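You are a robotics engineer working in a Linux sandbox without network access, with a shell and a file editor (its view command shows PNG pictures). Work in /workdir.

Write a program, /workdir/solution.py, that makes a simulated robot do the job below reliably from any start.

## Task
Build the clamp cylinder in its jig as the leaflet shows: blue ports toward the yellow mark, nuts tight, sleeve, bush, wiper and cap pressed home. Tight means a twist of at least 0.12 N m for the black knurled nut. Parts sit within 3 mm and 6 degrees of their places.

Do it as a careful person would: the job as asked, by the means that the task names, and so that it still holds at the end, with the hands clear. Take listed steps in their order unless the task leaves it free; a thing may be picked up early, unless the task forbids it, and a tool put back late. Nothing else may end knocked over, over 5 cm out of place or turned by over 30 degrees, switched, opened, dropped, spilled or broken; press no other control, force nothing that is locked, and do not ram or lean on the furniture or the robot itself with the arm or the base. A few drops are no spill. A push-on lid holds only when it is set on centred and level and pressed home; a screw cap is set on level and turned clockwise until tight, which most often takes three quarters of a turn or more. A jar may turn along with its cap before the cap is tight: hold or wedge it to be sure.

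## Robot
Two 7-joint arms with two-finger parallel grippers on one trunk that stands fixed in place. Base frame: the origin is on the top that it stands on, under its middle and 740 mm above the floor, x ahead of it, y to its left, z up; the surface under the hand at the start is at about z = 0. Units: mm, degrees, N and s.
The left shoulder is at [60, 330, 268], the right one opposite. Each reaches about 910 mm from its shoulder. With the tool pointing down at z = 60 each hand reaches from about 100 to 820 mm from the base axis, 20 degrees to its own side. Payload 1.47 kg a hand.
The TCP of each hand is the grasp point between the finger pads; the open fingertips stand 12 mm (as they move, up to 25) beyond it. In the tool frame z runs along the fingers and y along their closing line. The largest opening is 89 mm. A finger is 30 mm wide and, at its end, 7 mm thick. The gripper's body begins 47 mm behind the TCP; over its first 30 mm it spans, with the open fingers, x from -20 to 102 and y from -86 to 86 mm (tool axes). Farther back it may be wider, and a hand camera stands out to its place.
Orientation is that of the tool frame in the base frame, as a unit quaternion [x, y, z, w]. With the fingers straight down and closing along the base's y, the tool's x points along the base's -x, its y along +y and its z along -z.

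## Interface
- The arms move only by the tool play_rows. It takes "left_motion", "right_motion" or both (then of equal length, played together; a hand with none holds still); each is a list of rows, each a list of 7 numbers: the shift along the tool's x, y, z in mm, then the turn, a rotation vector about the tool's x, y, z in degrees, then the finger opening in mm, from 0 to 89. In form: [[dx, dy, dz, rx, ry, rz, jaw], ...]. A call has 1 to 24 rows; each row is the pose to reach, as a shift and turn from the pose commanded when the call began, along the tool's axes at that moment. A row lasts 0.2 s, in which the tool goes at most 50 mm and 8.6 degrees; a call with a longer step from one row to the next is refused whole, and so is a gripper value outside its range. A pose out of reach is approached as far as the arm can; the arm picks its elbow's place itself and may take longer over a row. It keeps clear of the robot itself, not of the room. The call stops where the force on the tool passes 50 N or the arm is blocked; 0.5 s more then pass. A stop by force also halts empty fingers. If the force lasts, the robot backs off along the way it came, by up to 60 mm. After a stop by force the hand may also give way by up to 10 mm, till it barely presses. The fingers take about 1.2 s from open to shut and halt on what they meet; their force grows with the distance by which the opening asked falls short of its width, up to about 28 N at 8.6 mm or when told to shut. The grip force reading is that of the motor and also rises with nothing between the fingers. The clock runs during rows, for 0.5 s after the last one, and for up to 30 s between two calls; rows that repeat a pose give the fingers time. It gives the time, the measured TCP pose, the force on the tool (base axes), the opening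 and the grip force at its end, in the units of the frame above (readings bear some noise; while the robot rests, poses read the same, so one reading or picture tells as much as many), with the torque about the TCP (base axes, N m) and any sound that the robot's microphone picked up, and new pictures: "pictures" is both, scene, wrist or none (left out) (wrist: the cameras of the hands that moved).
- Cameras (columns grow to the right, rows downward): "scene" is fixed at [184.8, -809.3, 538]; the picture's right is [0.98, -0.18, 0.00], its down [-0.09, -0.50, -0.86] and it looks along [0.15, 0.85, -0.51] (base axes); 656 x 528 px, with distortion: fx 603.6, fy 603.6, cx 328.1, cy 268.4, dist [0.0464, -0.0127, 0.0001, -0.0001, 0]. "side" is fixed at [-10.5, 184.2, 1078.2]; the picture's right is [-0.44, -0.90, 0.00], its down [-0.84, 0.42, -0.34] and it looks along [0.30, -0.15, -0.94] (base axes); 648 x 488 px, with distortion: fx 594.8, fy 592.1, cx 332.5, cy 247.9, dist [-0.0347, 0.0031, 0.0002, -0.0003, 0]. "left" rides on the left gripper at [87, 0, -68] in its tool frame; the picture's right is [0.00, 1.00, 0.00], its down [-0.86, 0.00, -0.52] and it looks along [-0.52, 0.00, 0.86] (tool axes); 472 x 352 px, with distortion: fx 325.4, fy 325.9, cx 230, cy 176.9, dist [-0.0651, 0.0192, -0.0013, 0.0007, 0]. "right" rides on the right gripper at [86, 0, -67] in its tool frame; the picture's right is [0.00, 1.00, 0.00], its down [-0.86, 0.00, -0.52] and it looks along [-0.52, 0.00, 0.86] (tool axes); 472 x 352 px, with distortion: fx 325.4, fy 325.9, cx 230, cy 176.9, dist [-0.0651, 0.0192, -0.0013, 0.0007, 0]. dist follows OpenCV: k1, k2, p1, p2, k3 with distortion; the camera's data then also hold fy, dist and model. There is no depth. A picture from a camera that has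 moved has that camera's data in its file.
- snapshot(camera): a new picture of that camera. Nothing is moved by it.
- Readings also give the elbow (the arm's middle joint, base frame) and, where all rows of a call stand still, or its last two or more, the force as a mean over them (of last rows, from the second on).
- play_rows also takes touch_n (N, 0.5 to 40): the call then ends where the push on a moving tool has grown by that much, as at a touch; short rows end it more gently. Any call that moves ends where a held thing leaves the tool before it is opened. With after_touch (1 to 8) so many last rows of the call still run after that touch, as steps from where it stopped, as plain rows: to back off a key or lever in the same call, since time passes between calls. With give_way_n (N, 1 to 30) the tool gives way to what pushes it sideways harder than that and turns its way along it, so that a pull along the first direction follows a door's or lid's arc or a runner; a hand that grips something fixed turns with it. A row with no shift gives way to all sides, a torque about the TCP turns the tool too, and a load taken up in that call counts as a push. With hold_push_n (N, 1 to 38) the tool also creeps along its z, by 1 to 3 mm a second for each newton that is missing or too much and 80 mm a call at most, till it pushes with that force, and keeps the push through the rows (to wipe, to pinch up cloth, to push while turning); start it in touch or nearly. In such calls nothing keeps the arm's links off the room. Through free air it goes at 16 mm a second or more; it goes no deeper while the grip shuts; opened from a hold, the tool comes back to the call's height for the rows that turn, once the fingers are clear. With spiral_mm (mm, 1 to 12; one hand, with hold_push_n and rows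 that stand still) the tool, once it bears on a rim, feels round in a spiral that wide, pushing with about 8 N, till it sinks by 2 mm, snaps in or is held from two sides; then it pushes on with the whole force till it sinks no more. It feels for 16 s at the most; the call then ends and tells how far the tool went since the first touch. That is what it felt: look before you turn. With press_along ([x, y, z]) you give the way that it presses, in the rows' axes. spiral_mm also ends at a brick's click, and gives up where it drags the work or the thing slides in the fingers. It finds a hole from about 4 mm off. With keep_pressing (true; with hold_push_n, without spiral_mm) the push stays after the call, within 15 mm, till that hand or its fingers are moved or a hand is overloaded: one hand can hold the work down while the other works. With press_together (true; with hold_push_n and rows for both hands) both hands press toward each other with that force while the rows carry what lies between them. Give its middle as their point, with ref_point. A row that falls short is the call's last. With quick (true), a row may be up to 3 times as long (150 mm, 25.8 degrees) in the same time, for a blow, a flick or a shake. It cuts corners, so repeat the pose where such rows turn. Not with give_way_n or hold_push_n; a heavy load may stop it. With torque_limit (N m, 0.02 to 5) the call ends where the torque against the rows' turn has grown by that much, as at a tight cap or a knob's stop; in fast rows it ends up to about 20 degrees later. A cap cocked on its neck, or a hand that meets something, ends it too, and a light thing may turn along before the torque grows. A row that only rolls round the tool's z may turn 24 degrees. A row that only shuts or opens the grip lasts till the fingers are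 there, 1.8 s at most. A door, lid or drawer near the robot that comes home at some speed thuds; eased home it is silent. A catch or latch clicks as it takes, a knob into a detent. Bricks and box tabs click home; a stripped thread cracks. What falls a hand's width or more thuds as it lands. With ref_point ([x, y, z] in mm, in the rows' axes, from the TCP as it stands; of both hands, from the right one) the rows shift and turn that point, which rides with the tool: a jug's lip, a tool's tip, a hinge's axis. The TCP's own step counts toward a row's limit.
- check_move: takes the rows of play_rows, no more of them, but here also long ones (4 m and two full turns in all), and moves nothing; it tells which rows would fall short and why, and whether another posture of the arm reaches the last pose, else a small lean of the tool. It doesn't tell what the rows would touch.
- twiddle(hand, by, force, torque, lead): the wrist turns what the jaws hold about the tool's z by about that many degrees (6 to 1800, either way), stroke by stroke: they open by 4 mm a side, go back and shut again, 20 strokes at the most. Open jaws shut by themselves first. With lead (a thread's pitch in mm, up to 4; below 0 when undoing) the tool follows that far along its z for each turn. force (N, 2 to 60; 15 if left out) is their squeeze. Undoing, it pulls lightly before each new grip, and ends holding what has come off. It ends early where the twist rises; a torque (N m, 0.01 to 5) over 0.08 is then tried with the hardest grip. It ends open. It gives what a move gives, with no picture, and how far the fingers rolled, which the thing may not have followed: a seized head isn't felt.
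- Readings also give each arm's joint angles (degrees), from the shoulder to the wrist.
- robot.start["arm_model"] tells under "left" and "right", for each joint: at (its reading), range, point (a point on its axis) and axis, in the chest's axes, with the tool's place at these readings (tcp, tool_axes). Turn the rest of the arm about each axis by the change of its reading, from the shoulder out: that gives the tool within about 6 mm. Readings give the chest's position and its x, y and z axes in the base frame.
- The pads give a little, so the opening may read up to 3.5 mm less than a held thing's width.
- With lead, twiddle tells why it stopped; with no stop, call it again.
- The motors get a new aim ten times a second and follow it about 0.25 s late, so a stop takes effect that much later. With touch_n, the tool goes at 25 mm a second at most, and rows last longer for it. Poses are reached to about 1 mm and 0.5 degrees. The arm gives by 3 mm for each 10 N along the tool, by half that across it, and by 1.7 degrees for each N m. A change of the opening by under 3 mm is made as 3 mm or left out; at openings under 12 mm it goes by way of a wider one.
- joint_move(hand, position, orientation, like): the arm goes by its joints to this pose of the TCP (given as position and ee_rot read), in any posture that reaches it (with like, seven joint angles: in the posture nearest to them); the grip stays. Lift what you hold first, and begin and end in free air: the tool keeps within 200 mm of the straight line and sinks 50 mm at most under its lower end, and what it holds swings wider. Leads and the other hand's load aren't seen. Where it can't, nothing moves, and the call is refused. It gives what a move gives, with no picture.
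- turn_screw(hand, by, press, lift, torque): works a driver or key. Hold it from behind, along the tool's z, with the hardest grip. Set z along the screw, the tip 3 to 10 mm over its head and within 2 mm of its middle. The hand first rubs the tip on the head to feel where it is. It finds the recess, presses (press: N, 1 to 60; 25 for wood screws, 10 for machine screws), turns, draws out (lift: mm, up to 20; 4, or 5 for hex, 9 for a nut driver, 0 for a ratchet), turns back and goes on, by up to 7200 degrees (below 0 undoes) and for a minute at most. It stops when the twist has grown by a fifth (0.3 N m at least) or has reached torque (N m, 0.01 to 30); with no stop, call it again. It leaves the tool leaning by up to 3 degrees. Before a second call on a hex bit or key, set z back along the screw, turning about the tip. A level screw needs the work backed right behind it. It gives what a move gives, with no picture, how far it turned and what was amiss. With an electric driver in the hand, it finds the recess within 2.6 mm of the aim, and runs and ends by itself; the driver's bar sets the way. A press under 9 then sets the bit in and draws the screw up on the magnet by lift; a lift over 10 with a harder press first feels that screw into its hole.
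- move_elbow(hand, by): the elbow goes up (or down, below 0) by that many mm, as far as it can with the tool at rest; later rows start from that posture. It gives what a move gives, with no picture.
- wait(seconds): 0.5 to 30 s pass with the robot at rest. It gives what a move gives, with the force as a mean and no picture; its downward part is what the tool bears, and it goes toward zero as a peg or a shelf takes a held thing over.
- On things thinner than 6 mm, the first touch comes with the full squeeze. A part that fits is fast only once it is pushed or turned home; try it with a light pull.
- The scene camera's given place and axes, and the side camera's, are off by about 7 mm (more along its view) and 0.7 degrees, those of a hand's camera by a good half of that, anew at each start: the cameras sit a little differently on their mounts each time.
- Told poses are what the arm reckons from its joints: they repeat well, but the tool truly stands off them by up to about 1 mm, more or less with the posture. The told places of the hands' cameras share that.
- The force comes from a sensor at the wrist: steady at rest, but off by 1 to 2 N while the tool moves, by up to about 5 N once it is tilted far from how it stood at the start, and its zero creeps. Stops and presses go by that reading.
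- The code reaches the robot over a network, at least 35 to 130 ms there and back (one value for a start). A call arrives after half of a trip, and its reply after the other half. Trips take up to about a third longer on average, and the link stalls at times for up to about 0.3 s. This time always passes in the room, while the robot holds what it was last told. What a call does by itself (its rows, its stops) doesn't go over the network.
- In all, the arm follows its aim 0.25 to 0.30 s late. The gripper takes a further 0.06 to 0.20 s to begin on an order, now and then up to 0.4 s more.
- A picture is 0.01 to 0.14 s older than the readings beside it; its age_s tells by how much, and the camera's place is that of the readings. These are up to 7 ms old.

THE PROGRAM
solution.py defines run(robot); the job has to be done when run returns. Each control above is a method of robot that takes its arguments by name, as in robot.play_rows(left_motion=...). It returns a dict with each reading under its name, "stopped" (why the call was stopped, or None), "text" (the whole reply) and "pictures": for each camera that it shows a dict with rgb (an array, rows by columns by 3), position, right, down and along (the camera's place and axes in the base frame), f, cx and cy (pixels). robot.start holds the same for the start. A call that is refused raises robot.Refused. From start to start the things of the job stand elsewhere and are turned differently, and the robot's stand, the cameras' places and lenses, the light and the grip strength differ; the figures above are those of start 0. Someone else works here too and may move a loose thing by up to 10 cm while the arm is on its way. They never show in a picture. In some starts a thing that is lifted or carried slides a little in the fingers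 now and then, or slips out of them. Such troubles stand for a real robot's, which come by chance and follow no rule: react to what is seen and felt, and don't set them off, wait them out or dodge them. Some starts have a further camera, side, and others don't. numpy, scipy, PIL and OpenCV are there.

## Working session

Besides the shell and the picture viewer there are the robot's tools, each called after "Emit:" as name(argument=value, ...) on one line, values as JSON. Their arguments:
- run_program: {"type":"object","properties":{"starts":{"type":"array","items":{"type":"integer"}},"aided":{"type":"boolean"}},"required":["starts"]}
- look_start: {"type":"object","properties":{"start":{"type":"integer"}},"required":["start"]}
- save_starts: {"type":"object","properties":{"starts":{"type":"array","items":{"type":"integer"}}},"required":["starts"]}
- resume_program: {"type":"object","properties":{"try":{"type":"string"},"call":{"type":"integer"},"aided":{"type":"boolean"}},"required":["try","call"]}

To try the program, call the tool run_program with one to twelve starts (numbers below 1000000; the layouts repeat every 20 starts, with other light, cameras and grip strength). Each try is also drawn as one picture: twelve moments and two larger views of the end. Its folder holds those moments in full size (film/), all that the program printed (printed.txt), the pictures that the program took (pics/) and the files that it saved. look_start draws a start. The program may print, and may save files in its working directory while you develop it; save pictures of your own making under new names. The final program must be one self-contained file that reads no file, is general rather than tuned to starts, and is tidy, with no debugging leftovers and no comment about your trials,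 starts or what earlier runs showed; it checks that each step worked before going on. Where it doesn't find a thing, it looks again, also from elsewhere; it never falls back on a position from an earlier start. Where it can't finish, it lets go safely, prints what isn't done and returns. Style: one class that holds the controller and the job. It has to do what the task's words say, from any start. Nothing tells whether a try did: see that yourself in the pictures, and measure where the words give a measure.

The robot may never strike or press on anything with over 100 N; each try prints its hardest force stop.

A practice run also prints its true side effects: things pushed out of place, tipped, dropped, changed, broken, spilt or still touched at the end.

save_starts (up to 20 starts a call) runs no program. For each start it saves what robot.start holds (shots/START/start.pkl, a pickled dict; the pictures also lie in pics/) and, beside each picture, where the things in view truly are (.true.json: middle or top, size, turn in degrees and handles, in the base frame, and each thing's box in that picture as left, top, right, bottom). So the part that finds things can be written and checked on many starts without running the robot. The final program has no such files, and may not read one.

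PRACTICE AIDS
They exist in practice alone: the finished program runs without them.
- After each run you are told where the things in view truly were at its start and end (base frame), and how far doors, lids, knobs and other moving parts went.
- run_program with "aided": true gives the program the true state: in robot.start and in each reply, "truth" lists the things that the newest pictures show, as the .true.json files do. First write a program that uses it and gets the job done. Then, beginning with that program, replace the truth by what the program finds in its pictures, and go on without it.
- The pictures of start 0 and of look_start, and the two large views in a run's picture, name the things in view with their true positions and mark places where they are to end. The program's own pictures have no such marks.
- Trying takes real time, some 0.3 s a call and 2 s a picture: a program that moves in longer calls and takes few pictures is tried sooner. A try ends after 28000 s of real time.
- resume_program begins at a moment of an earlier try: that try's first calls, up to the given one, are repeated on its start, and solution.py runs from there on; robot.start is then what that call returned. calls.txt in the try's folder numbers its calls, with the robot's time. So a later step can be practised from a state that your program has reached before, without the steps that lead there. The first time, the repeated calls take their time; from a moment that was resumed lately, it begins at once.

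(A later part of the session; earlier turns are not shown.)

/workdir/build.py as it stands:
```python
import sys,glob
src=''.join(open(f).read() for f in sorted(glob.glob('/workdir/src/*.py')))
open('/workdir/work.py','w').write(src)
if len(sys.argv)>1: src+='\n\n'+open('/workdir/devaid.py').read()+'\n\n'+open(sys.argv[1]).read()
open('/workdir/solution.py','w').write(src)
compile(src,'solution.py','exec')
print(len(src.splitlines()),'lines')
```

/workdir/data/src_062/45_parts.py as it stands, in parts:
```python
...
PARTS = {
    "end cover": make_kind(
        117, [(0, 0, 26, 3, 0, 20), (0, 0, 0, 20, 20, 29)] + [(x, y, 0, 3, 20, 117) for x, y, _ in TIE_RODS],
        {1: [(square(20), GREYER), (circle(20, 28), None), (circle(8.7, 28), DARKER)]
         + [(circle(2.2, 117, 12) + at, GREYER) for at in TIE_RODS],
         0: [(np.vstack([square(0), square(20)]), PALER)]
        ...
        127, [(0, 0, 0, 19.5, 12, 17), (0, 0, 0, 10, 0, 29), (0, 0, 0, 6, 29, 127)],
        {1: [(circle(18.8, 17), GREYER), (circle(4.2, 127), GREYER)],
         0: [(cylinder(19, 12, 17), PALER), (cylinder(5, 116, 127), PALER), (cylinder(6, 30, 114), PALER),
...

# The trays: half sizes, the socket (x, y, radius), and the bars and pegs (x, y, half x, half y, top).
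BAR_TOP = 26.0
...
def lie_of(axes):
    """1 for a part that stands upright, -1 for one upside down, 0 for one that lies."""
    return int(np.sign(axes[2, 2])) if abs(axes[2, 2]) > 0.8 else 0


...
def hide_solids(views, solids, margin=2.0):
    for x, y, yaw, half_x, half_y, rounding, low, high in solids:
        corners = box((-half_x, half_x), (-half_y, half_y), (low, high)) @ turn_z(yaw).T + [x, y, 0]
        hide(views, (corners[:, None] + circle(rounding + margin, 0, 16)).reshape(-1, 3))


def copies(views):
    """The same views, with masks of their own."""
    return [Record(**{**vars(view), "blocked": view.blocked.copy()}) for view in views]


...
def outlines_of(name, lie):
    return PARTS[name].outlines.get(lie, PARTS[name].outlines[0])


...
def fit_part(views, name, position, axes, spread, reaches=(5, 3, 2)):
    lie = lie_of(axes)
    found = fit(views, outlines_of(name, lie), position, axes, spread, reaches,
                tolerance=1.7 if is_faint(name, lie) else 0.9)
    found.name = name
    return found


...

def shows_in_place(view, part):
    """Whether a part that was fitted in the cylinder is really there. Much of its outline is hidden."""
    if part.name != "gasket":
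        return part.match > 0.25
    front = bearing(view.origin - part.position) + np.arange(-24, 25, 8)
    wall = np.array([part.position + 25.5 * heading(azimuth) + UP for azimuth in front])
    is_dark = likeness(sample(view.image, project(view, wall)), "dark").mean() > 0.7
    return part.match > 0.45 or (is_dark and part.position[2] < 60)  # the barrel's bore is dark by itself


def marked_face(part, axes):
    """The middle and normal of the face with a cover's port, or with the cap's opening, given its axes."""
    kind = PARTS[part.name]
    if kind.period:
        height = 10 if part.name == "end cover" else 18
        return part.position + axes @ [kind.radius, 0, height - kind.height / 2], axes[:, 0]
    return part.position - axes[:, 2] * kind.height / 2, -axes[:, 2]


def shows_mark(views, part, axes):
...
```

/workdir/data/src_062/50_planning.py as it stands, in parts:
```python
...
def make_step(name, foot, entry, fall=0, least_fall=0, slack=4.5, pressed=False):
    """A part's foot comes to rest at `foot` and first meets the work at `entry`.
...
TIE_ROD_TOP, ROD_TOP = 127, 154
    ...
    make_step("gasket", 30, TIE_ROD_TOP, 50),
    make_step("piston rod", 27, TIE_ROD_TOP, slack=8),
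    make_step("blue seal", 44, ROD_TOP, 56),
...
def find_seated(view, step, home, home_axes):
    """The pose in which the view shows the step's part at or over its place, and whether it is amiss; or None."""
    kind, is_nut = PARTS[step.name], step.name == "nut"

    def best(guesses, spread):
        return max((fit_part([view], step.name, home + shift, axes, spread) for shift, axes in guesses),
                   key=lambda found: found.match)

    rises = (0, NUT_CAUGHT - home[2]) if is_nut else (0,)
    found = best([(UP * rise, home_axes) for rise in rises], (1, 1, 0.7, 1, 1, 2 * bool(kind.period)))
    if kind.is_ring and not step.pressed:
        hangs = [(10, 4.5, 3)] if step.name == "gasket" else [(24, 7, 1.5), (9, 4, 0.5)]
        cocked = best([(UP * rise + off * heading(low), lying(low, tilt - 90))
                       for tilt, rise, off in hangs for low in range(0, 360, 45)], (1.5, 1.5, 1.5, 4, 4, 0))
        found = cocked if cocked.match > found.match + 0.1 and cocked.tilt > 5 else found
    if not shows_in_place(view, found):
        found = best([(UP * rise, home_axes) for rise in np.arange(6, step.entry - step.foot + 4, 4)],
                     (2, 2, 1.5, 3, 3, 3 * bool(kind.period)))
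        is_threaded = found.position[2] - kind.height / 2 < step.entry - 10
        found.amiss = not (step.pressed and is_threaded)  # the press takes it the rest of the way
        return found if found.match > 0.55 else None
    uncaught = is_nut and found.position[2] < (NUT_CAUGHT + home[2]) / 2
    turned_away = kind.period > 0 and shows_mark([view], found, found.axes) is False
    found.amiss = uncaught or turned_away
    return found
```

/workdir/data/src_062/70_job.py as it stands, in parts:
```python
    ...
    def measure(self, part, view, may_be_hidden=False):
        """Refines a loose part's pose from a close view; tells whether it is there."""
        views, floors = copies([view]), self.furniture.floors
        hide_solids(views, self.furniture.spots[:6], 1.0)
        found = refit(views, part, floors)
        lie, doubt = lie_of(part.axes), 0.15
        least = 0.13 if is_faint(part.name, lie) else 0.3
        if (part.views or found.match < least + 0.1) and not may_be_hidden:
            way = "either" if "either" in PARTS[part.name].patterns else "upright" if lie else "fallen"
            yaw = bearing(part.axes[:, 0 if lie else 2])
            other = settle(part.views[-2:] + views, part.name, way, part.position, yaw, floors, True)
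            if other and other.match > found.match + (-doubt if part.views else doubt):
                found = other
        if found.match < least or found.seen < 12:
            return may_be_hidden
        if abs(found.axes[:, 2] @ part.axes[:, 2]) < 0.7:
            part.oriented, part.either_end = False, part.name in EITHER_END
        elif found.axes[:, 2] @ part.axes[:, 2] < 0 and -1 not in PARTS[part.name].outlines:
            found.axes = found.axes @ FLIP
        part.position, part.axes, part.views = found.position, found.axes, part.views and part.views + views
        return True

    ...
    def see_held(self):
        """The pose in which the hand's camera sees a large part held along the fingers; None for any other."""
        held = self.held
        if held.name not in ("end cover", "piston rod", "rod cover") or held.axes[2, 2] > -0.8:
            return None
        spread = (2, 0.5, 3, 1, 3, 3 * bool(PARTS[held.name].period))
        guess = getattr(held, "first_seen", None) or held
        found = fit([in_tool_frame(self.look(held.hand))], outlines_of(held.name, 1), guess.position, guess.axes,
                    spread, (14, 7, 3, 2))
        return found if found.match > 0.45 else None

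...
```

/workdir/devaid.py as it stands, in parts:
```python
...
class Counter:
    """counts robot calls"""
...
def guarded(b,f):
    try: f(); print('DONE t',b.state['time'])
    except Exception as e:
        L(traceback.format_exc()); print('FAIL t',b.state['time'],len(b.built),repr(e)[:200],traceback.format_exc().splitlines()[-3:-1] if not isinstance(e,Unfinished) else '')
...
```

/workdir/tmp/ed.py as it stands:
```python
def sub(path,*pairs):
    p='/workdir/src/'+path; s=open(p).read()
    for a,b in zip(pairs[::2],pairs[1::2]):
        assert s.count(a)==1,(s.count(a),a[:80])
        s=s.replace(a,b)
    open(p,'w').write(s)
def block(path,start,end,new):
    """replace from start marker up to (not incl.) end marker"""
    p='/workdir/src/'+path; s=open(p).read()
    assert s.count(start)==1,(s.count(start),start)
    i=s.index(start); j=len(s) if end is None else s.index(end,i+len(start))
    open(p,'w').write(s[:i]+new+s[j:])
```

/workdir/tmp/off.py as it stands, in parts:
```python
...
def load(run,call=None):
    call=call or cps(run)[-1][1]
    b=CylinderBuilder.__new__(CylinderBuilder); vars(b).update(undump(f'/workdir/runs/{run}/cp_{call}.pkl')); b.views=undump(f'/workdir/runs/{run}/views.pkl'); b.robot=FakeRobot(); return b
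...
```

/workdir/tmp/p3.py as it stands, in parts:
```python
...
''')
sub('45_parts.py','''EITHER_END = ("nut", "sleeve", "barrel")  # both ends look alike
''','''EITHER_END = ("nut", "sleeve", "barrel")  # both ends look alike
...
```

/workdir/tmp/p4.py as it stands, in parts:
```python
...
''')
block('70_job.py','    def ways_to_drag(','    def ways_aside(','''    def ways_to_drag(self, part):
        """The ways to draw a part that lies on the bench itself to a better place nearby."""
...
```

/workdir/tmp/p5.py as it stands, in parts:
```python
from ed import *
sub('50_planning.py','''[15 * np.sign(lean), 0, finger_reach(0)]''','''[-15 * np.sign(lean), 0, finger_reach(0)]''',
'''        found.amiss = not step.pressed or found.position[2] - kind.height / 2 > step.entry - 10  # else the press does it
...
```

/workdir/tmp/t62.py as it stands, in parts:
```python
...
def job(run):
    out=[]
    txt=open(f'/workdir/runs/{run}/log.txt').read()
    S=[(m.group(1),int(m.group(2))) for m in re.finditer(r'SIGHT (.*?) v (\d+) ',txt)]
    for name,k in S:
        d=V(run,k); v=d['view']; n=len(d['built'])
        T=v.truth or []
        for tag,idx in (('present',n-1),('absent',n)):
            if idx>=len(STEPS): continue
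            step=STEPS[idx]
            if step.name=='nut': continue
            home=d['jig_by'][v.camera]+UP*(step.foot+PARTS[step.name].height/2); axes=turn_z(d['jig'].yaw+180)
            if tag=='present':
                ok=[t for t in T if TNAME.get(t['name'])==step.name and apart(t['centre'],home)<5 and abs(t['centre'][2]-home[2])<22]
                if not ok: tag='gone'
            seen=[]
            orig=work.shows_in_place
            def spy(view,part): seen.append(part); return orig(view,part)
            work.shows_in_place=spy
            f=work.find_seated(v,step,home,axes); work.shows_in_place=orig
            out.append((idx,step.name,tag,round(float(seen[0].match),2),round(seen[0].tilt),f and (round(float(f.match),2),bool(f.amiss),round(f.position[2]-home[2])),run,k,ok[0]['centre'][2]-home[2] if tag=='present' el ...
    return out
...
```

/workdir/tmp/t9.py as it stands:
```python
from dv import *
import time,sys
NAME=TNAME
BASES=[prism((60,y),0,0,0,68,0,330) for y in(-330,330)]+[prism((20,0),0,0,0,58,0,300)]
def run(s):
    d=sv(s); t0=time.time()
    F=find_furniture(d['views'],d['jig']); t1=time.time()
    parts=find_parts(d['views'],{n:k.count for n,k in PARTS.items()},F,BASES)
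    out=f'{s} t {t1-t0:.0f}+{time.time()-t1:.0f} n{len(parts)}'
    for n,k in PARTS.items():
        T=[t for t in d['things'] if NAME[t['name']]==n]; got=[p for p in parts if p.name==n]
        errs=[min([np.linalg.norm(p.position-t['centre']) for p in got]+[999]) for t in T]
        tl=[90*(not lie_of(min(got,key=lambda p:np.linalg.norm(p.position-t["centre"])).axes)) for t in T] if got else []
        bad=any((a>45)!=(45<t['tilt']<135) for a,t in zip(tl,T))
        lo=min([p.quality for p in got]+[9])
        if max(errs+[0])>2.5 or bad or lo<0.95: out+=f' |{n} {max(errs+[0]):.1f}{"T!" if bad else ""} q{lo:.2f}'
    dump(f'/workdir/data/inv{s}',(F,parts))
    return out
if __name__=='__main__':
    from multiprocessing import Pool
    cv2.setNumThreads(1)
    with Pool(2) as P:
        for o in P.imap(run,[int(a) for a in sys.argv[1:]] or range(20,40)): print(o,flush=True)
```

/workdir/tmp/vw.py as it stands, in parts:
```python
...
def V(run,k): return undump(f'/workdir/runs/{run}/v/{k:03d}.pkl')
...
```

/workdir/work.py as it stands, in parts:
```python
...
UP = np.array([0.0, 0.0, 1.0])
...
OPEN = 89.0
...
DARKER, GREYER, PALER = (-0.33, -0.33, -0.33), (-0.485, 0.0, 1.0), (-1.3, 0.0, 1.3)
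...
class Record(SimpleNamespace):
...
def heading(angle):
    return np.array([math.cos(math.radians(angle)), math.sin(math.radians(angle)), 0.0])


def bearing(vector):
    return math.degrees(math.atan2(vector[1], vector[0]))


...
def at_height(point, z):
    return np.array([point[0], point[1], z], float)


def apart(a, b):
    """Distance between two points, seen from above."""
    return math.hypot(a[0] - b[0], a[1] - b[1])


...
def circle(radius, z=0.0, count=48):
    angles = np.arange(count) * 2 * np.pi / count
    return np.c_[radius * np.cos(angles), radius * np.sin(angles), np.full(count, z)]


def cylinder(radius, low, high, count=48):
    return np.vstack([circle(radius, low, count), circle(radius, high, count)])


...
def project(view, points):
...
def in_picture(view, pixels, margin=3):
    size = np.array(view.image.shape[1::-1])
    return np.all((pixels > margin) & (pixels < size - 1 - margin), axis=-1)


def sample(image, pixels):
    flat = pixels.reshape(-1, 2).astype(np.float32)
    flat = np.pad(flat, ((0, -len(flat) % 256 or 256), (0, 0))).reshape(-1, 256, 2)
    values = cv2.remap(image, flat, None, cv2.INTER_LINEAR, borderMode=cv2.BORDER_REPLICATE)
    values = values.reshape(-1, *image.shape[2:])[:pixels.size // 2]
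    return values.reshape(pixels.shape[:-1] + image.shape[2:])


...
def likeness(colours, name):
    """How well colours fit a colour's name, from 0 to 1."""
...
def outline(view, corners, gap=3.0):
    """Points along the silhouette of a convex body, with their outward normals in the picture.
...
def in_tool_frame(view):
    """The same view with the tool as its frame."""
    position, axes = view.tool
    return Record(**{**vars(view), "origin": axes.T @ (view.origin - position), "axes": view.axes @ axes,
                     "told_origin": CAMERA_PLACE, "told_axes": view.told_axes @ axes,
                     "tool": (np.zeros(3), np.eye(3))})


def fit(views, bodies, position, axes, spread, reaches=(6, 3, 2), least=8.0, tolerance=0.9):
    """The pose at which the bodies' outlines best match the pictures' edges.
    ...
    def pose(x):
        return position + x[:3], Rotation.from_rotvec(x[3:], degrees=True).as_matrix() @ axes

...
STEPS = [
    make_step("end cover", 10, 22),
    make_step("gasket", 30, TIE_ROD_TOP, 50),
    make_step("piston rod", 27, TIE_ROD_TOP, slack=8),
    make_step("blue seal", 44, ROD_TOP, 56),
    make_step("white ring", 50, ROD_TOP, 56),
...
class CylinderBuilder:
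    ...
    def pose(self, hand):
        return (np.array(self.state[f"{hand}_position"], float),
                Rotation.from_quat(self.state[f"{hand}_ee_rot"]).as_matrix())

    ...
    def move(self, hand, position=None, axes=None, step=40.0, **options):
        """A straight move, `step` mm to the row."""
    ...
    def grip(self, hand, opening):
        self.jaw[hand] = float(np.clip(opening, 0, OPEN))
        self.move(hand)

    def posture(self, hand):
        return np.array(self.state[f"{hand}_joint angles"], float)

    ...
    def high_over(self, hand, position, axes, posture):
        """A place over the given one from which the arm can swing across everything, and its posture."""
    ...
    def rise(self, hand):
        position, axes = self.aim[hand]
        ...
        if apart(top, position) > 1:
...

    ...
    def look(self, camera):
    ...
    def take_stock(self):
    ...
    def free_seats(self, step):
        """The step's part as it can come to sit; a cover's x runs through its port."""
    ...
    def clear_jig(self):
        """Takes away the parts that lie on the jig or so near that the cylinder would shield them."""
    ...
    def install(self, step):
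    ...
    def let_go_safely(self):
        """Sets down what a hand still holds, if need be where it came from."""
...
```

View /workdir/tmp/a.png

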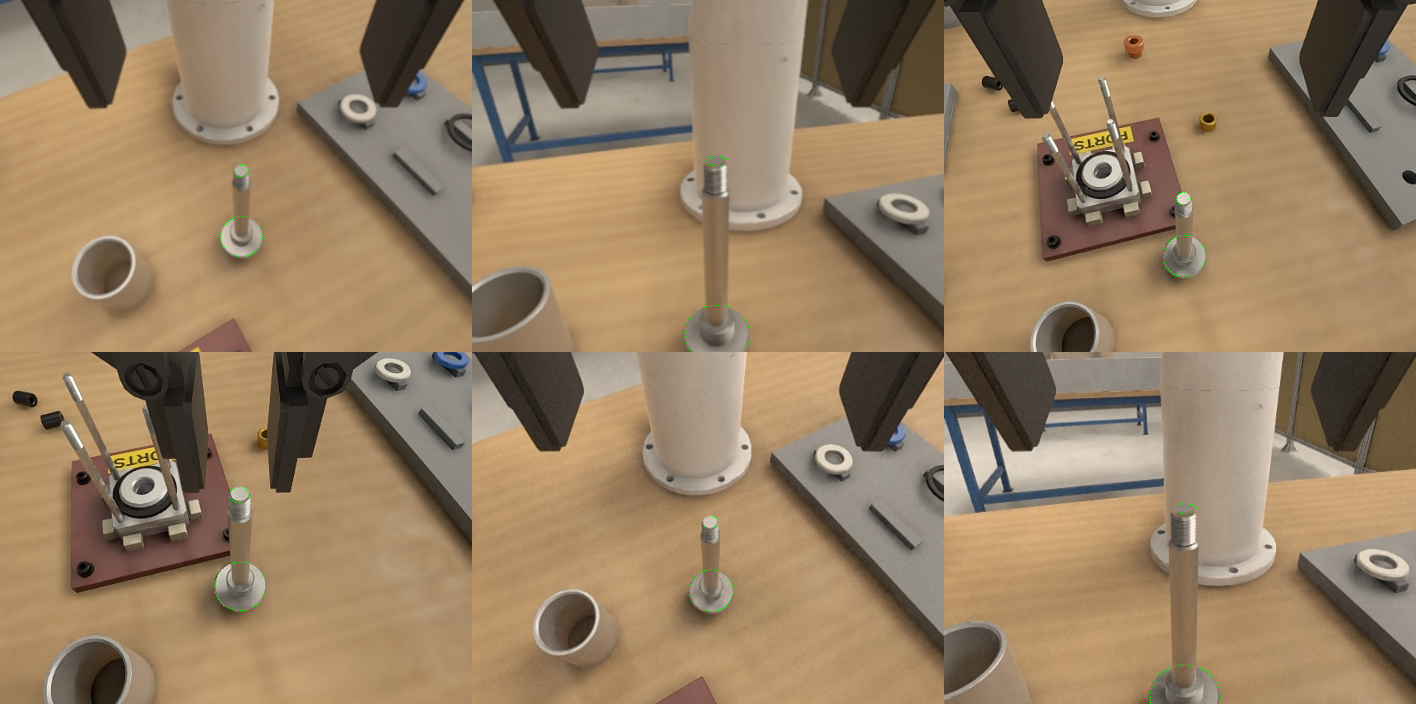

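```bash
cd /workdir/tmp && python3 - <<'E'
from ed import *
sub('45_parts.py','{1: [(circle(18.8, 17), GREYER), (circle(4.2, 127), GREYER)],','{1: [(cylinder(18.8, 12, 17), GREYER), (circle(4.2, 127), GREYER)],')
block('45_parts.py','def shows_in_place(view, part):','def marked_face','''def shows_in_place(view, part):
    """Whether a part that was fitted in the cylinder is really there, and not its neighbour of like outline."""
    least_match, *arc = SIGNS.get(part.name, (0.35,))
    if part.name == "gasket" and part.position[2] > 60:
        least_match = 0.48  # the barrel's bore is dark by itself
    if part.match < least_match:
        return False
    if part.name == "piston rod":
        shaft = fit([view], [(cylinder(6, -25, 50), None)], part.position, part.axes, (1, 1, 0, 1, 1, 0), (4, 2))
        return shaft.match > 0.55
    if not arc:
        return True
    colour, radius, height, half_angle, least_share = arc
    azimuths = bearing((view.origin - part.position) @ part.axes) + np.linspace(-half_angle, half_angle, 24)
    points = part.position + np.array([radius * heading(azimuth) + UP * height for azimuth in azimuths]) @ part.axes.T
    return likeness(sample(view.image, project(view, points)), colour).mean() > least_share


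''')
sub('45_parts.py','''# The trays: half sizes''','''# What tells a part in the cylinder: the least match of its outline, and its colour along an arc
# that faces the camera (radius, height over its middle, half angle), with the least share of it.
SIGNS = {
    "gasket": (0.25, "dark", 23.3, 2, 180, 0.28),
    "piston rod": (0.3,),
    "blue seal": (0.4, "blue", 15.5, 3, 180, 0.15),
    "white ring": (0.4, "white", 15.5, 3, 180, 0.4),
    "piston plate": (0.3, "dark", 18.7, 1.5, 24, 0.65),
    "sleeve": (0.18, "brass", 8.5, 7, 180, 0.15),
    "bush": (0.18, "bronze", 12.7, 6, 24, 0.5),
    "wiper": (0.22, "green", 9, 4, 180, 0.15),
    "cap": (0.45,),
}

# The trays: half sizes''')
sub('50_planning.py','''        found = best([(UP * rise, home_axes) for rise in np.arange(6, step.entry - step.foot + 4, 4)],
                     (2, 2, 1.5, 3, 3, 3 * bool(kind.period)))
        is_threaded = found.position[2] - kind.height / 2 < step.entry - 10
        found.amiss = not (step.pressed and is_threaded)  # the press takes it the rest of the way
        return found if found.match > 0.55 else None
''','''        most = min(step.entry - step.foot + 4, view.origin[2] - home[2] - 40)  # seen edge on, any line would fit
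        found = best([(UP * rise, home_axes) for rise in np.arange(6, max(most, 7), 4)],
                     (2, 2, 1.5, 3, 3, 3 * bool(kind.period)))
        is_threaded = found.position[2] - kind.height / 2 < step.entry - 10
        found.amiss = not (step.pressed and is_threaded)  # the press takes it the rest of the way
        return found if shows_in_place(view, found) and (found.match > 0.55 or not found.amiss) else None
''','make_step("piston rod", 27, TIE_ROD_TOP, slack=8)','make_step("piston rod", 27, TIE_ROD_TOP, slack=10)')
sub('70_job.py','''        """The pose in which the hand's camera sees a large part held along the fingers; None for any other."""
        held = self.held
        if held.name not in ("end cover", "piston rod", "rod cover") or held.axes[2, 2] > -0.8:
            return None
        spread = (2, 0.5, 3, 1, 3, 3 * bool(PARTS[held.name].period))
        guess = getattr(held, "first_seen", None) or held
        found = fit([in_tool_frame(self.look(held.hand))], outlines_of(held.name, 1), guess.position, guess.axes,
                    spread, (14, 7, 3, 2))
''','''        """The pose in which the hand's camera sees a cover that hangs along the fingers; None for any other part."""
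        held = self.held
        if not PARTS[held.name].period or held.axes[2, 2] > -0.8:
            return None
        guess = getattr(held, "first_seen", None) or held
        found = fit([in_tool_frame(self.look(held.hand))], outlines_of(held.name, 1), guess.position, guess.axes,
                    (2, 0.5, 3, 1, 3, 3), (14, 7, 3, 2))
''','''        views, floors = copies([view]), self.furniture.floors
        hide_solids(views, self.furniture.spots[:6], 1.0)
''','''        views, floors = copies([view]), self.furniture.floors
        corners = np.vstack([corners for corners, _ in outlines_of(part.name, lie_of(part.axes))])
        if may_be_hidden and not np.all(in_picture(view, project(view, part.position + corners @ part.axes.T))):
            return True
        hide_solids(views, self.furniture.spots[:6], 1.0)
''')
E
cd .. && python3 build.py && python3 tmp/lint.py && cd tmp && sed -i "s/        T=v.truth or \[\]/        T=v.truth or []\n        if run=='062_start87' and n>3: continue/" t62.py && time python3 t62.py; python3 - <<'E'
import pickle
R=pickle.load(open('/workdir/tmp/t62.pkl','rb'))
for r in R:
    if (r[2]=='present')!=(r[5] is not None) or r[2]=='present' and r[5][1]: print(r)
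E
```

```text
2294 lines
undefined set()
self.? set()
unused set() set()
long []
0 end cover present 32 [0.61, 0.62, 0.62, 0.63, 0.63, 0.64, 0.64] | absent 0 [] accepted 0 missed 0
1 gasket present 55 [0.36, 0.39, 0.41, 0.42, 0.43, 0.46, 0.47] | absent 32 [0.48, 0.47, 0.47, 0.46, 0.46, 0.44, 0.42] accepted 0 missed 0
2 piston rod present 31 [0.21, 0.27, 0.27, 0.31, 0.34, 0.36, 0.36] | absent 56 [0.63, 0.58, 0.54, 0.53, 0.53, 0.5, 0.5] accepted 0 missed 4
3 blue seal present 60 [0.57, 0.58, 0.6, 0.62, 0.63, 0.64, 0.65] | absent 32 [0.32, 0.28, 0.27, 0.25, 0.24, 0.23, 0.22] accepted 0 missed 0
4 white ring present 35 [0.62, 0.62, 0.66, 0.67, 0.67, 0.69, 0.74] | absent 60 [0.7, 0.69, 0.68, 0.67, 0.66, 0.65, 0.65] accepted 0 missed 0
5 piston plate present 30 [0.46, 0.5, 0.52, 0.55, 0.58, 0.58, 0.59] | absent 35 [0.44, 0.4, 0.31, 0.29, 0.29, 0.28, 0.27] accepted 0 missed 0
6 sleeve present 30 [0.3, 0.31, 0.31, 0.31, 0.32, 0.32, 0.32] | absent 30 [0.17, 0.14, 0.14, 0.13, 0.1, 0.1, 0.08] accepted 0 missed 0
7 barrel present 30 [0.47, 0.49, 0.5, 0.51, 0.52, 0.52, 0.54] | absent 30 [0.13, 0.13, 0.12, 0.11, 0.1, 0.1, 0.09] accepted 2 missed 0
8 gasket present 29 [0.53, 0.53, 0.55, 0.56, 0.56, 0.56, 0.56] | absent 31 [0.47, 0.46, 0.43, 0.42, 0.42, 0.41, 0.41] accepted 0 missed 0
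9 rod cover present 31 [0.49, 0.56, 0.57, 0.57, 0.59, 0.6, 0.61] | absent 30 [0.19, 0.18, 0.17, 0.15, 0.15, 0.14, 0.13] accepted 0 missed 0
14 bush present 30 [0.29, 0.29, 0.29, 0.31, 0.33, 0.34, 0.34] | absent 30 [0.06, 0.05, 0.05, 0.05, 0.05, 0.05, 0.05] accepted 0 missed 0
15 wiper present 30 [0.0, 0.0, 0.0, 0.0, 0.05, 0.12, 0.34] | absent 31 [0.17, 0.15, 0.14, 0.0, 0.0, 0.0, 0.0] accepted 0 missed 0
16 cap present 29 [0.69, 0.74, 0.74, 0.74, 0.77, 0.79, 0.79] | absent 31 [0.26, 0.23, 0.13, 0.13, 0.11, 0.09, 0.07] accepted 0 missed 0
(2, 'piston rod', 'present', 0.27, 0, None, '058_start57', 31, np.float64(0.5))
(7, 'barrel', 'absent', 0.1, 1, (0.56, True, 94), '058_start60', 40, None)
(9, 'rod cover', 'present', 0.69, 1, (0.69, True, 0), '058_start73', 65, np.float64(0.5))
(7, 'barrel', 'absent', 0.04, 1, (0.58, True, 67), '058_start78', 44, None)
(2, 'piston rod', 'present', 0.27, 1, None, '062_start80', 30, np.float64(0.5))
(2, 'piston rod', 'present', 0.21, 0, None, '062_start86', 32, np.float64(0.5))
(2, 'piston rod', 'present', 0.53, 0, None, '062_start88', 34, np.float64(0.5))
real	1m21.806s
user	2m37.174s
sys	0m0.267s
```

```bash
cd /workdir/tmp && python3 - <<'E'
from ed import *
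sub('45_parts.py','"piston rod": (0.3,),','"piston rod": (0.1,),')
sub('50_planning.py','found.match > 0.55 or not','found.match > 0.6 or not')
E
cd .. && python3 build.py && cd tmp && grep -n "SIGHT rod cover" -A6 ../runs/058_start73/log.txt | cut -c1-170 | head -20; cat > t67.py <<'E'
from off import *
import pickle
R=pickle.load(open('t62.pkl','rb'))
L=[(r[6],r[7],r[2]=='present') for r in R if r[0]==2]+[(r[6],r[7],False) for r in R if r[0]==0]+[('062_start87',34,False),('062_start87',35,False)]
res={}
for run,k,ok in L:
    d=V(run,k); v=d['view']; home=d['jig_by'][v.camera]+UP*90.5
    f=fit_part([v],'piston rod',home,np.eye(3),(1,1,0.7,1,1,0))
    for nm,B,kw in (('cur',[(cylinder(6,-25,50),None)],{}),('long',[(cylinder(6,-32,50),None),(cylinder(5,53,63),None)],{}),('weak',[(cylinder(6,-25,50),None)],dict(least=5)),('tol',[(cylinder(6,-25,50),None)],dict(tolerance=0.6)),('hub',[(cylinder(6,-32,50),None),(cylinder(5,53,63),None),(cylinder(10,-46,-34.5),None)],{})):
        s=fit([v],B,f.position,f.axes,(1,1,0,1,1,0),(4,2),**kw)
        res.setdefault(nm,[]).append((ok,round(float(s.match),2),round(float(f.match),2),run[-2:],k))
for nm,r in res.items():
    print(nm,'present',sorted(x[1] for x in r if x[0])[:6],'absent',sorted((x[1:] for x in r if not x[0]),reverse=True)[:4], [x[1] for x in r[-2:]])
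E
python3 t67.py
```

```text
2294 lines
322:    SIGHT rod cover v 65 m0.71 t1 [-0.6 -0.8  0.1] true [-1.2 -0.5  0.5] 0 -> (True, 1)
323-  sits -> False cpu0.2
324-  fetch(rod cover) t622
325-    orient(rod cover@[399.6  98.8  98.6] z[-0.01, -0.0, 1.0]) t622
326-        look 66 left gasket[-0.2, 0.5, 92.0]t0 gasket[-0.2, -0.5, 32.0]t0
327-      measure True rod cover@[398.7  98.1 100.2] z[-0.0, 0.0, 1.0] m0.79 n193 err [-0.3 -0.9  1.2]
328-    orient -> True cpu0.1
--
347:    SIGHT rod cover v 71 m0.62 t1 [-0.7  0.2 -0.1] true [-1.2 -0.5  0.5] 0 -> (False, 1)
348-  sits -> True cpu0.2
349-install(nut) t665
350-CP nut call 461 t 664.6
351-  fetch(nut) t665
352-    orient(nut@[514.1  10.8   8. ] z[0.88, -0.47, -0.0]) t665
353-    orient -> True cpu0.0
cur present [0.53, 0.61, 0.64, 0.66, 0.69, 0.7] absent [(0.53, 0.33, '78', 21), (0.44, 0.39, '78', 24), (0.43, 0.35, '72', 23), (0.4, 0.23, '73', 31)] [0.1, 0.07]
long present [0.58, 0.59, 0.65, 0.66, 0.68, 0.68] absent [(0.4, 0.39, '78', 24), (0.38, 0.33, '78', 21), (0.33, 0.19, '93', 21), (0.32, 0.35, '72', 23)] [0.09, 0.11]
weak present [0.6, 0.63, 0.7, 0.71, 0.71, 0.73] absent [(0.52, 0.33, '78', 21), (0.46, 0.39, '78', 24), (0.42, 0.23, '73', 31), (0.42, 0.18, '88', 26)] [0.1, 0.08]
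tol present [0.49, 0.59, 0.62, 0.66, 0.66, 0.68] absent [(0.39, 0.35, '72', 23), (0.38, 0.23, '73', 31), (0.37, 0.33, '78', 21), (0.35, 0.18, '88', 26)] [0.08, 0.06]
hub present [0.5, 0.5, 0.54, 0.58, 0.58, 0.61] absent [(0.43, 0.33, '78', 21), (0.38, 0.35, '72', 23), (0.32, 0.39, '78', 24), (0.29, 0.19, '93', 21)] [0.13, 0.12]
```

```bash
cd /workdir/tmp && python3 - <<'E'
from ed import *
sub('45_parts.py','''        shaft = fit([view], [(cylinder(6, -25, 50), None)], part.position, part.axes, (1, 1, 0, 1, 1, 0), (4, 2))
        return shaft.match > 0.55
''','''        shaft = [(cylinder(6, -32, 50), None), (cylinder(5, 53, 63), None)]
        return fit([view], shaft, part.position, part.axes, (1, 1, 0, 1, 1, 0), (4, 2)).match > 0.48
''')
E
cd .. && python3 build.py; tmp/ev.sh 062_start8{0,1,2,3,4,5,6,8,9} 062_start9{3,4} | grep -v "put_aside\|^\[clear" | sed 's/ z\[[^]]*\]//g; s/  */ /g' | cut -c1-110 | grep -v nudge
```

```text
2294 lines
== 062_start80
[] search([349.8 49.7 0. ], fn) t68
== 062_start81
[] search([351.2 199.9 0. ], fn) t63
[nut call] LOST 780.0 play_rows stopped in row 1 (left hand): the held thing left the tool; the commanded pose
[nut call] search([281.7 50.1 50.2], fn, [view0,view1,view2,view3]) t780
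[nut call] measure False nut@[233.8 -79.2 7.6] m0.00 n59 err [20.8 49.8 0.6]
[nut call] lose_sight_of(nut@[233.8 -79.2 7.6]) t798
[nut call] search([233.8 -79.2 7.6], fn, [view0,view1,view2,view3]) t798
[nut call] pick -> False cpu1.0
== 062_start82
[] search([400.6 -99.7 0. ], fn) t40
[wiper call] SIGHT wiper v 72 m0.00 t0 [0.4 0.2 0.1] true [-0.6 -0.3 12. ] 15 -> None
[wiper call] search([400.6 -99.7 127. ], fn, [view0,view1,view2,view3]) t1487
[wiper call] come_down FAILED right [659.9 100.9 226.3]
== 062_start83
[] search([250.3 150. 0. ], fn) t42
== 062_start84
[] search([399.8 -0.5 0. ], fn) t39
[barrel call] measure False barrel@[532.5 14. 25.8] m0.01 n177 err [ -6.5 -98. -2.2]
[barrel call] lose_sight_of(barrel@[532.5 14. 25.8]) t560
[barrel call] search([532.5 14. 25.8], fn, [view0,view1,view2,view3]) t560
[barrel call] pick -> False cpu1.6
[wiper call] pick -> False cpu0.4
== 062_start85
[] search([399.8 99.6 0. ], fn) t41
[nut call] measure False nut@[208.3 71.1 7.8] m0.00 n59 err [-50.7 13.1 0.8]
[nut call] lose_sight_of(nut@[208.3 71.1 7.8]) t728
[nut call] search([208.3 71.1 7.8], fn, [view0,view1,view2,view3]) t728
[nut call] pick -> False cpu1.0
== 062_start86
[] search([350.5 250. 0. ], fn) t46
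== 062_start88
[] search([351.2 150.1 0. ], fn) t48
[barrel call] LOST 592.0 joint_move stopped (right hand): the held thing left the tool; the commanded pose is 
[barrel call] search([236.3 155.8 238.6], fn, [view0,view1,view2,view3]) t592
[nut call] pick -> False cpu0.1
[wiper call] SIGHT wiper v 95 m0.12 t0 [ 0.6 -0.5 0.3] true [-0.2 -0.1 12. ] 11 -> None
[wiper call] search([351.2 150.1 127. ], fn, [view0,view1,view2,view3]) t1864
[wiper call] come_down FAILED left [ 290.3 -254.1 234.1]
== 062_start89
[] search([350.2 150.1 0. ], fn) t65
== 062_start93
[] search([400.4 100.1 0. ], fn) t40
== 062_start94
[] search([299.9 149.8 0. ], fn) t46
[nut call] pick -> False cpu0.1
[wiper call] SIGHT wiper v 96 m0.00 t0 [-0.2 0.2 0. ] true [ 0.1 0.2 12. ] 14 -> None
[wiper call] search([299.9 149.8 127. ], fn, [view0,view1,view2,view3]) t1660
[wiper call] come_down FAILED left [567.7 -80.4 226.3]
```

```bash
cd /workdir/tmp && (time python3 t9.py) 2>&1 | tail -25 | cut -c1-200
```

```text
20 t 1+9 n17
21 t 1+8 n17
22 t 1+8 n17
23 t 1+8 n17 |piston rod 1.1 q0.94
24 t 1+9 n17 |blue seal 2.8 q1.43
25 t 1+9 n17 |piston rod 4.3 q0.95 |sleeve 2.6 q1.18
26 t 1+9 n17
27 t 1+9 n17
28 t 1+9 n17 |piston rod 3.7 q0.93
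29 t 1+9 n17 |sleeve 0.9 q0.80
30 t 1+9 n17 |end cover 2.6 q1.08 |piston rod 2.3 q0.95 |nut 2.8 q1.27
31 t 1+9 n17 |barrel 2.6 q1.41 |blue seal 2.5 q1.43
32 t 1+9 n17 |white ring 2.8 q1.32
33 t 1+9 n17
34 t 1+9 n17 |piston rod 3.9 q1.19 |nut 1.4 q0.93
35 t 1+9 n17
36 t 1+9 n17 |barrel 2.5 q1.21
37 t 1+9 n17 |end cover 1.1 q0.91 |white ring 3.2 q1.35 |bush 2.5 q1.21 |cap 0.5 q0.94 |sleeve 2.8 q1.13 |nut 2.1 q0.81
38 t 1+8 n17
39 t 1+8 n17 |end cover 2.6 q1.04

real	1m39.785s
user	3m14.128s
sys	0m1.251s
```

```bash
cd /workdir && for s in 80 82 83 88; do awk '/^CP wiper/,/^CP cap/' runs/062_start$s/log.txt | awk '/insert\(/,0' | grep -E "feel|SIGHT|HEARD|press_home" | sed 's/ T \[[^]]*\]//; s/  */ /g' | cut -c1-150 | head -9; echo; done
```

```text
 feel->False to [349.4 49.3 159.5] t 1630.5 [349.4 49.2 164.9] e [ 0. -0. 0.9] F [-0.8, 0.8, 3.0] w 22.8 
 SIGHT wiper v 79 m0.00 t0 [-0.4 -0.1 0.3] | m0.57 t2 [-0.4 -0.2 14.1] true [ 0.2 0.3 12. ] 14 -> (False, 2)
 press_home(wiper, False) t1639
 feel->True to [349.4 49.4 163.5] t 1646.4 [349.2 49.3 163.3] e [-0.2 -0.1 -0.2] F [-0.4, 0.0, 0.7] w 14.4 
 feel->False to [349.4 49.4 153.5] t 1649.2 [349.8 48.8 157.4] e [ 0.2 -0.2 1. ] F [-0.9, 0.6, 3.3] w 14.4 
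 HEARD 1653.7 snap
 feel->True to [346.1 51.8 180.2] t 1657.7 [346.7 51.5 180.7] e [ 0.6 -0.3 0.5] F [-0.5, 0.3, 0.7] w 23.6 

 feel->False to [400.8 -99.6 159.4] t 1474.6 [400.9 -99.7 165.9] e [ 0. -0. 1.] F [-0.9, -1.2, 3.0] w 22.0 
 SIGHT wiper v 72 m0.00 t0 [0.4 0.2 0.1] true [-0.6 -0.3 12. ] 15 -> None
 press_home(wiper, False) t1655
 feel->True to [400.3 -99.9 163.5] t 1667.9 [400.8 -99.7 164. ] e [0.5 0.2 0.5] F [-0.6, -1.7, 0.5] w 14.0 
 feel->False to [400.3 -99.9 153.5] t 1670.0 [400.9 -99.5 162.2] e [0.3 0.5 0.5] F [-1.9, -1.7, 1.9] w 14.0 
 HEARD 1674.4 snap
 feel->True to [397.5 -97.4 178.6] t 1679.0 [396.6 -97.5 178. ] e [-0.9 -0.1 -0.6] F [-0.3, -1.6, 0.1] w 24.4 

 feel->False to [250.6 149.9 159.5] t 1550.8 [250.6 149.6 165.5] e [ 0.2 -0.1 1.2] F [-1.1, 0.7, 3.2] w 22.4 
 SIGHT wiper v 78 m0.35 t0 [-0.1 0.4 0.4] true [-1.3 1. 1. ] 0 -> (False, 0)
 press_home(wiper, False) t1559
 feel->True to [250.4 150.1 163.5] t 1566.0 [250.1 150.5 163.2] e [-0.3 0.4 -0.3] F [-0.2, 0.0, 0.8] w 13.6 
 feel->False to [250.4 150.1 153.5] t 1568.7 [250.5 149.6 157.3] e [-0.3 -0.2 1. ] F [1.2, 0.0, 2.8] w 13.6 
 HEARD 1573.1 snap
 feel->True to [248.8 152.3 180.3] t 1576.7 [248.8 152.3 181.5] e [0. 0. 1.2] F [-0.3, -0.2, 0.7] w 24.0 

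 feel->False to [351.4 150.1 159.8] t 1851.2 [351.3 149.8 165.4] e [ 0.1 -0.1 1. ] F [-0.6, -0.2, 2.5] w 22.4 
 SIGHT wiper v 95 m0.12 t0 [ 0.6 -0.5 0.3] true [-0.2 -0.1 12. ] 11 -> None
 press_home(wiper, False) t2034
 feel->True to [351.6 149.9 163.5] t 2047.3 [351.9 149.5 163.2] e [ 0.3 -0.4 -0.3] F [0.6, -0.4, 0.1] w 13.7 
 feel->False to [351.6 149.9 153.5] t 2050.1 [352.2 150. 157.8] e [0.2 0.4 0.9] F [0.8, -1.1, 2.0] w 13.7 
 HEARD 2054.6 snap
 feel->True to [348.5 150.9 179.8] t 2058.6 [348.9 151.1 180.5] e [0.4 0.2 0.7] F [0.4, -0.5, -0.2] w 23.6 
```

```bash
cd /workdir && for f in runs/0{49,53,56,58,59,62}_*/log.txt; do r=$(basename $(dirname $f)); n=$(grep -c LOST $f); if [ $n -gt 0 ]; then echo -n "$r: "; grep LOST $f | sed -E 's/.*LOST ([0-9]+)[.0-9]* ([a-z_]+) .*(end cover|piston rod|rod cover|gasket|blue seal|white ring|piston plate|sleeve|barrel|nut|bush|wiper|cap) \[.*/\3@\1/' | tr '\n' ','; echo; fi; done; ls runs/0{49,53,56,58,59,62}_*/log.txt | wc -l
```

```text
049_start0: piston rod@153,
049_start13: gasket@745,rod cover@770,
053_start40: end cover@69,piston rod@210,piston plate@545,gasket@718,gasket@785,nut@1189,
053_start41: gasket@593,
053_start47: barrel@465,rod cover@638,nut@717,
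056_start54: nut@713,
058_start60: rod cover@527,nut@791,nut@1074,
059_start61: gasket@689,
059_start62: bush@1449,
059_start63: wiper@1815,
059_start64: end cover@143,barrel@608,gasket@685,
059_start68: gasket@527,
059_start69: bush@1334,
062_start81: nut@780,
062_start88: barrel@592,
49
```

```bash
cd /workdir && for f in runs/0{46,49,53,56,58,59,62}_*/log.txt; do awk '/^ *pick -> True/{t=""} /^ *insert\(|^ *put_aside\(/{t=$NF} /LOST/{print FILENAME, t, $0}' $f | sed -E 's/runs.//; s/.log.txt//; s/stopped.*(end cover|piston rod|rod cover|gasket|blue seal|white ring|piston plate|sleeve|barrel|nut|bush|wiper|cap) \[/\1 [/; s/  */ /g'; done | cut -c1-130
```

```text
049_start0 t152 LOST 153.7 play_rows piston rod [611.4 379.3 205.5] 0.0 None
049_start13 t739 LOST 745.7 play_rows gasket [401.3 100.4 164.8] 25.6 snap
049_start13 t767 LOST 770.2 joint_move rod cover [529.1 -26.1 253.2] 48.8 thud
053_start40 t68 LOST 69.6 play_rows end cover [300. 251.1 252.8] 58.1 None
053_start40 t207 LOST 210.4 joint_move piston rod [616.4 415.3 234.1] 0.0 thud
053_start40 t543 LOST 545.1 play_rows piston plate [462.7 438.4 233.5] 29.0 thud
053_start40 t715 LOST 718.9 joint_move gasket [421.3 303.8 235.4] 25.7 thud
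053_start40 t777 LOST 785.2 play_rows gasket [350.2 49.4 167.4] 25.7 thud
053_start40 t1189 LOST 1189.4 play_rows nut [ 227.2 -349.3 75.4] 7.6 thud
053_start41 t587 LOST 593.2 play_rows gasket [350.8 201.4 166.2] 25.8 snap
053_start47 t464 LOST 465.1 play_rows barrel [537.9 157.9 239.5] 37.6 snap
053_start47 t635 LOST 638.4 joint_move rod cover [445.6 92.9 249.6] 48.8 thud
053_start47 t674 LOST 717.9 play_rows nut [256.2 115. 42.5] 6.8 thud
056_start54 t710 LOST 713.5 joint_move nut [358.8 316.4 241.6] 6.4 thud
058_start60 t487 LOST 527.3 play_rows rod cover [ 454.3 -162.7 50.1] 48.8 snap
058_start60 t784 LOST 791.2 joint_move nut [398.1 -36.1 305.1] 7.0 thud
058_start60 t1073 LOST 1074.2 play_rows nut [ 227.5 -349.9 211.7] 5.9 thud
059_start61 t681 LOST 689.8 play_rows gasket [351.5 200.2 166.7] 25.5 snap
059_start62 t1448 LOST 1449.1 play_rows bush [ 199.6 -345.8 179.4] 16.5 snap
059_start63 t1811 LOST 1815.3 play_rows wiper [251. 150.3 203.5] 11.8 snap
059_start64 t141 LOST 143.2 play_rows end cover [ 552.2 -101.5 286.6] 58.0 thud
059_start64 t606 LOST 608.0 play_rows barrel [533.1 12.9 278.9] 38.1 thud
059_start64 t677 LOST 685.5 play_rows gasket [400. -0.1 164.3] 25.7 thud
059_start68 t519 LOST 527.0 play_rows gasket [351.6 150. 164.7] 25.7 snap
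059_start69 t985 LOST 1334.3 play_rows bush [ 309.3 -182.2 54.1] 14.4 snap
062_start81 t779 LOST 780.0 play_rows nut [286.8 53.6 69. ] 6.5 snap
062_start88 t588 LOST 592.0 joint_move barrel [236.1 155.8 279.6] 37.6 thud
```

```bash
cd /workdir && cat > tmp/stress.py <<'E'
class Stress(Dev):
    P=0.65
    def go_over(s,options,height):
        options=list(options)
        if s.held and options and s.rng.random()<s.chance:
            s.chance=0.08; hand=s.held.hand; p0=s.aim[hand][0]
            wide=min(OPEN,(60 if s.held.name=='gasket' else s.held.width+14))
            if s.rng.random()<0.5:
                top,_=s.high_over(hand,p0,s.aim[hand][1],s.posture(hand))
                s.move(hand,at_height(p0,p0[2]+s.rng.uniform(0.05,1)*(top[2]-p0[2]))); s.grip(hand,wide)
            else:
                s.rise(hand); a=s.aim[hand][0]; g=at_height(options[0].position,a[2]); d=apart(a,g); f=s.rng.uniform(0,max(d-150,1))/d
                s.move(hand,a+f*(g-a)); s.jaw[hand]=wide; s.move(hand,a+min(f+130/d,1)*(g-a),step=45)
            L('      INJECTED LOST',s.state['time'],s.held.name,s.pose(hand)[0])
            raise Lost
        return super().go_over(options,height)
    def run_down(s,nut): nut.position=nut.position+UP*6
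    def tighten_all(s): pass
    def build(s):
        s.rng=np.random.default_rng(int(s.robot.start['pictures']['scene']['rgb'].sum())); s.chance=0.05
        s.take_stock(); s.clear_jig()
        for step in STEPS[:10]+STEPS[14:]+STEPS[10:14]:
            s.chance=s.P*(0.6 if step.name=='nut' else 1)
            try: s.install(step)
            except Unfinished as e:
                L('STEP FAILED',step.name,e); print('FAILED',e,round(s.state['time']))
                if s.held: s.let_go_safely()
                if step.name in('end cover','piston rod','barrel','rod cover'): raise
                s.built.append(s.free_seats(step)[0]); s.loose=[p for p in s.loose if p.name!=step.name or step.name in('nut','gasket')]
            s.done+=1
    def cp(s,name):
        r=vars(s).pop('rng'); super().cp(name); s.rng=r
def run(robot):
    b=Stress(Counter(robot))
    guarded(b,b.run)
    s=robot.snapshot(camera='scene')
E
python3 build.py tmp/stress.py; rm -rf data/src_063; cp -r src data/src_063
```

```text
2473 lines
```

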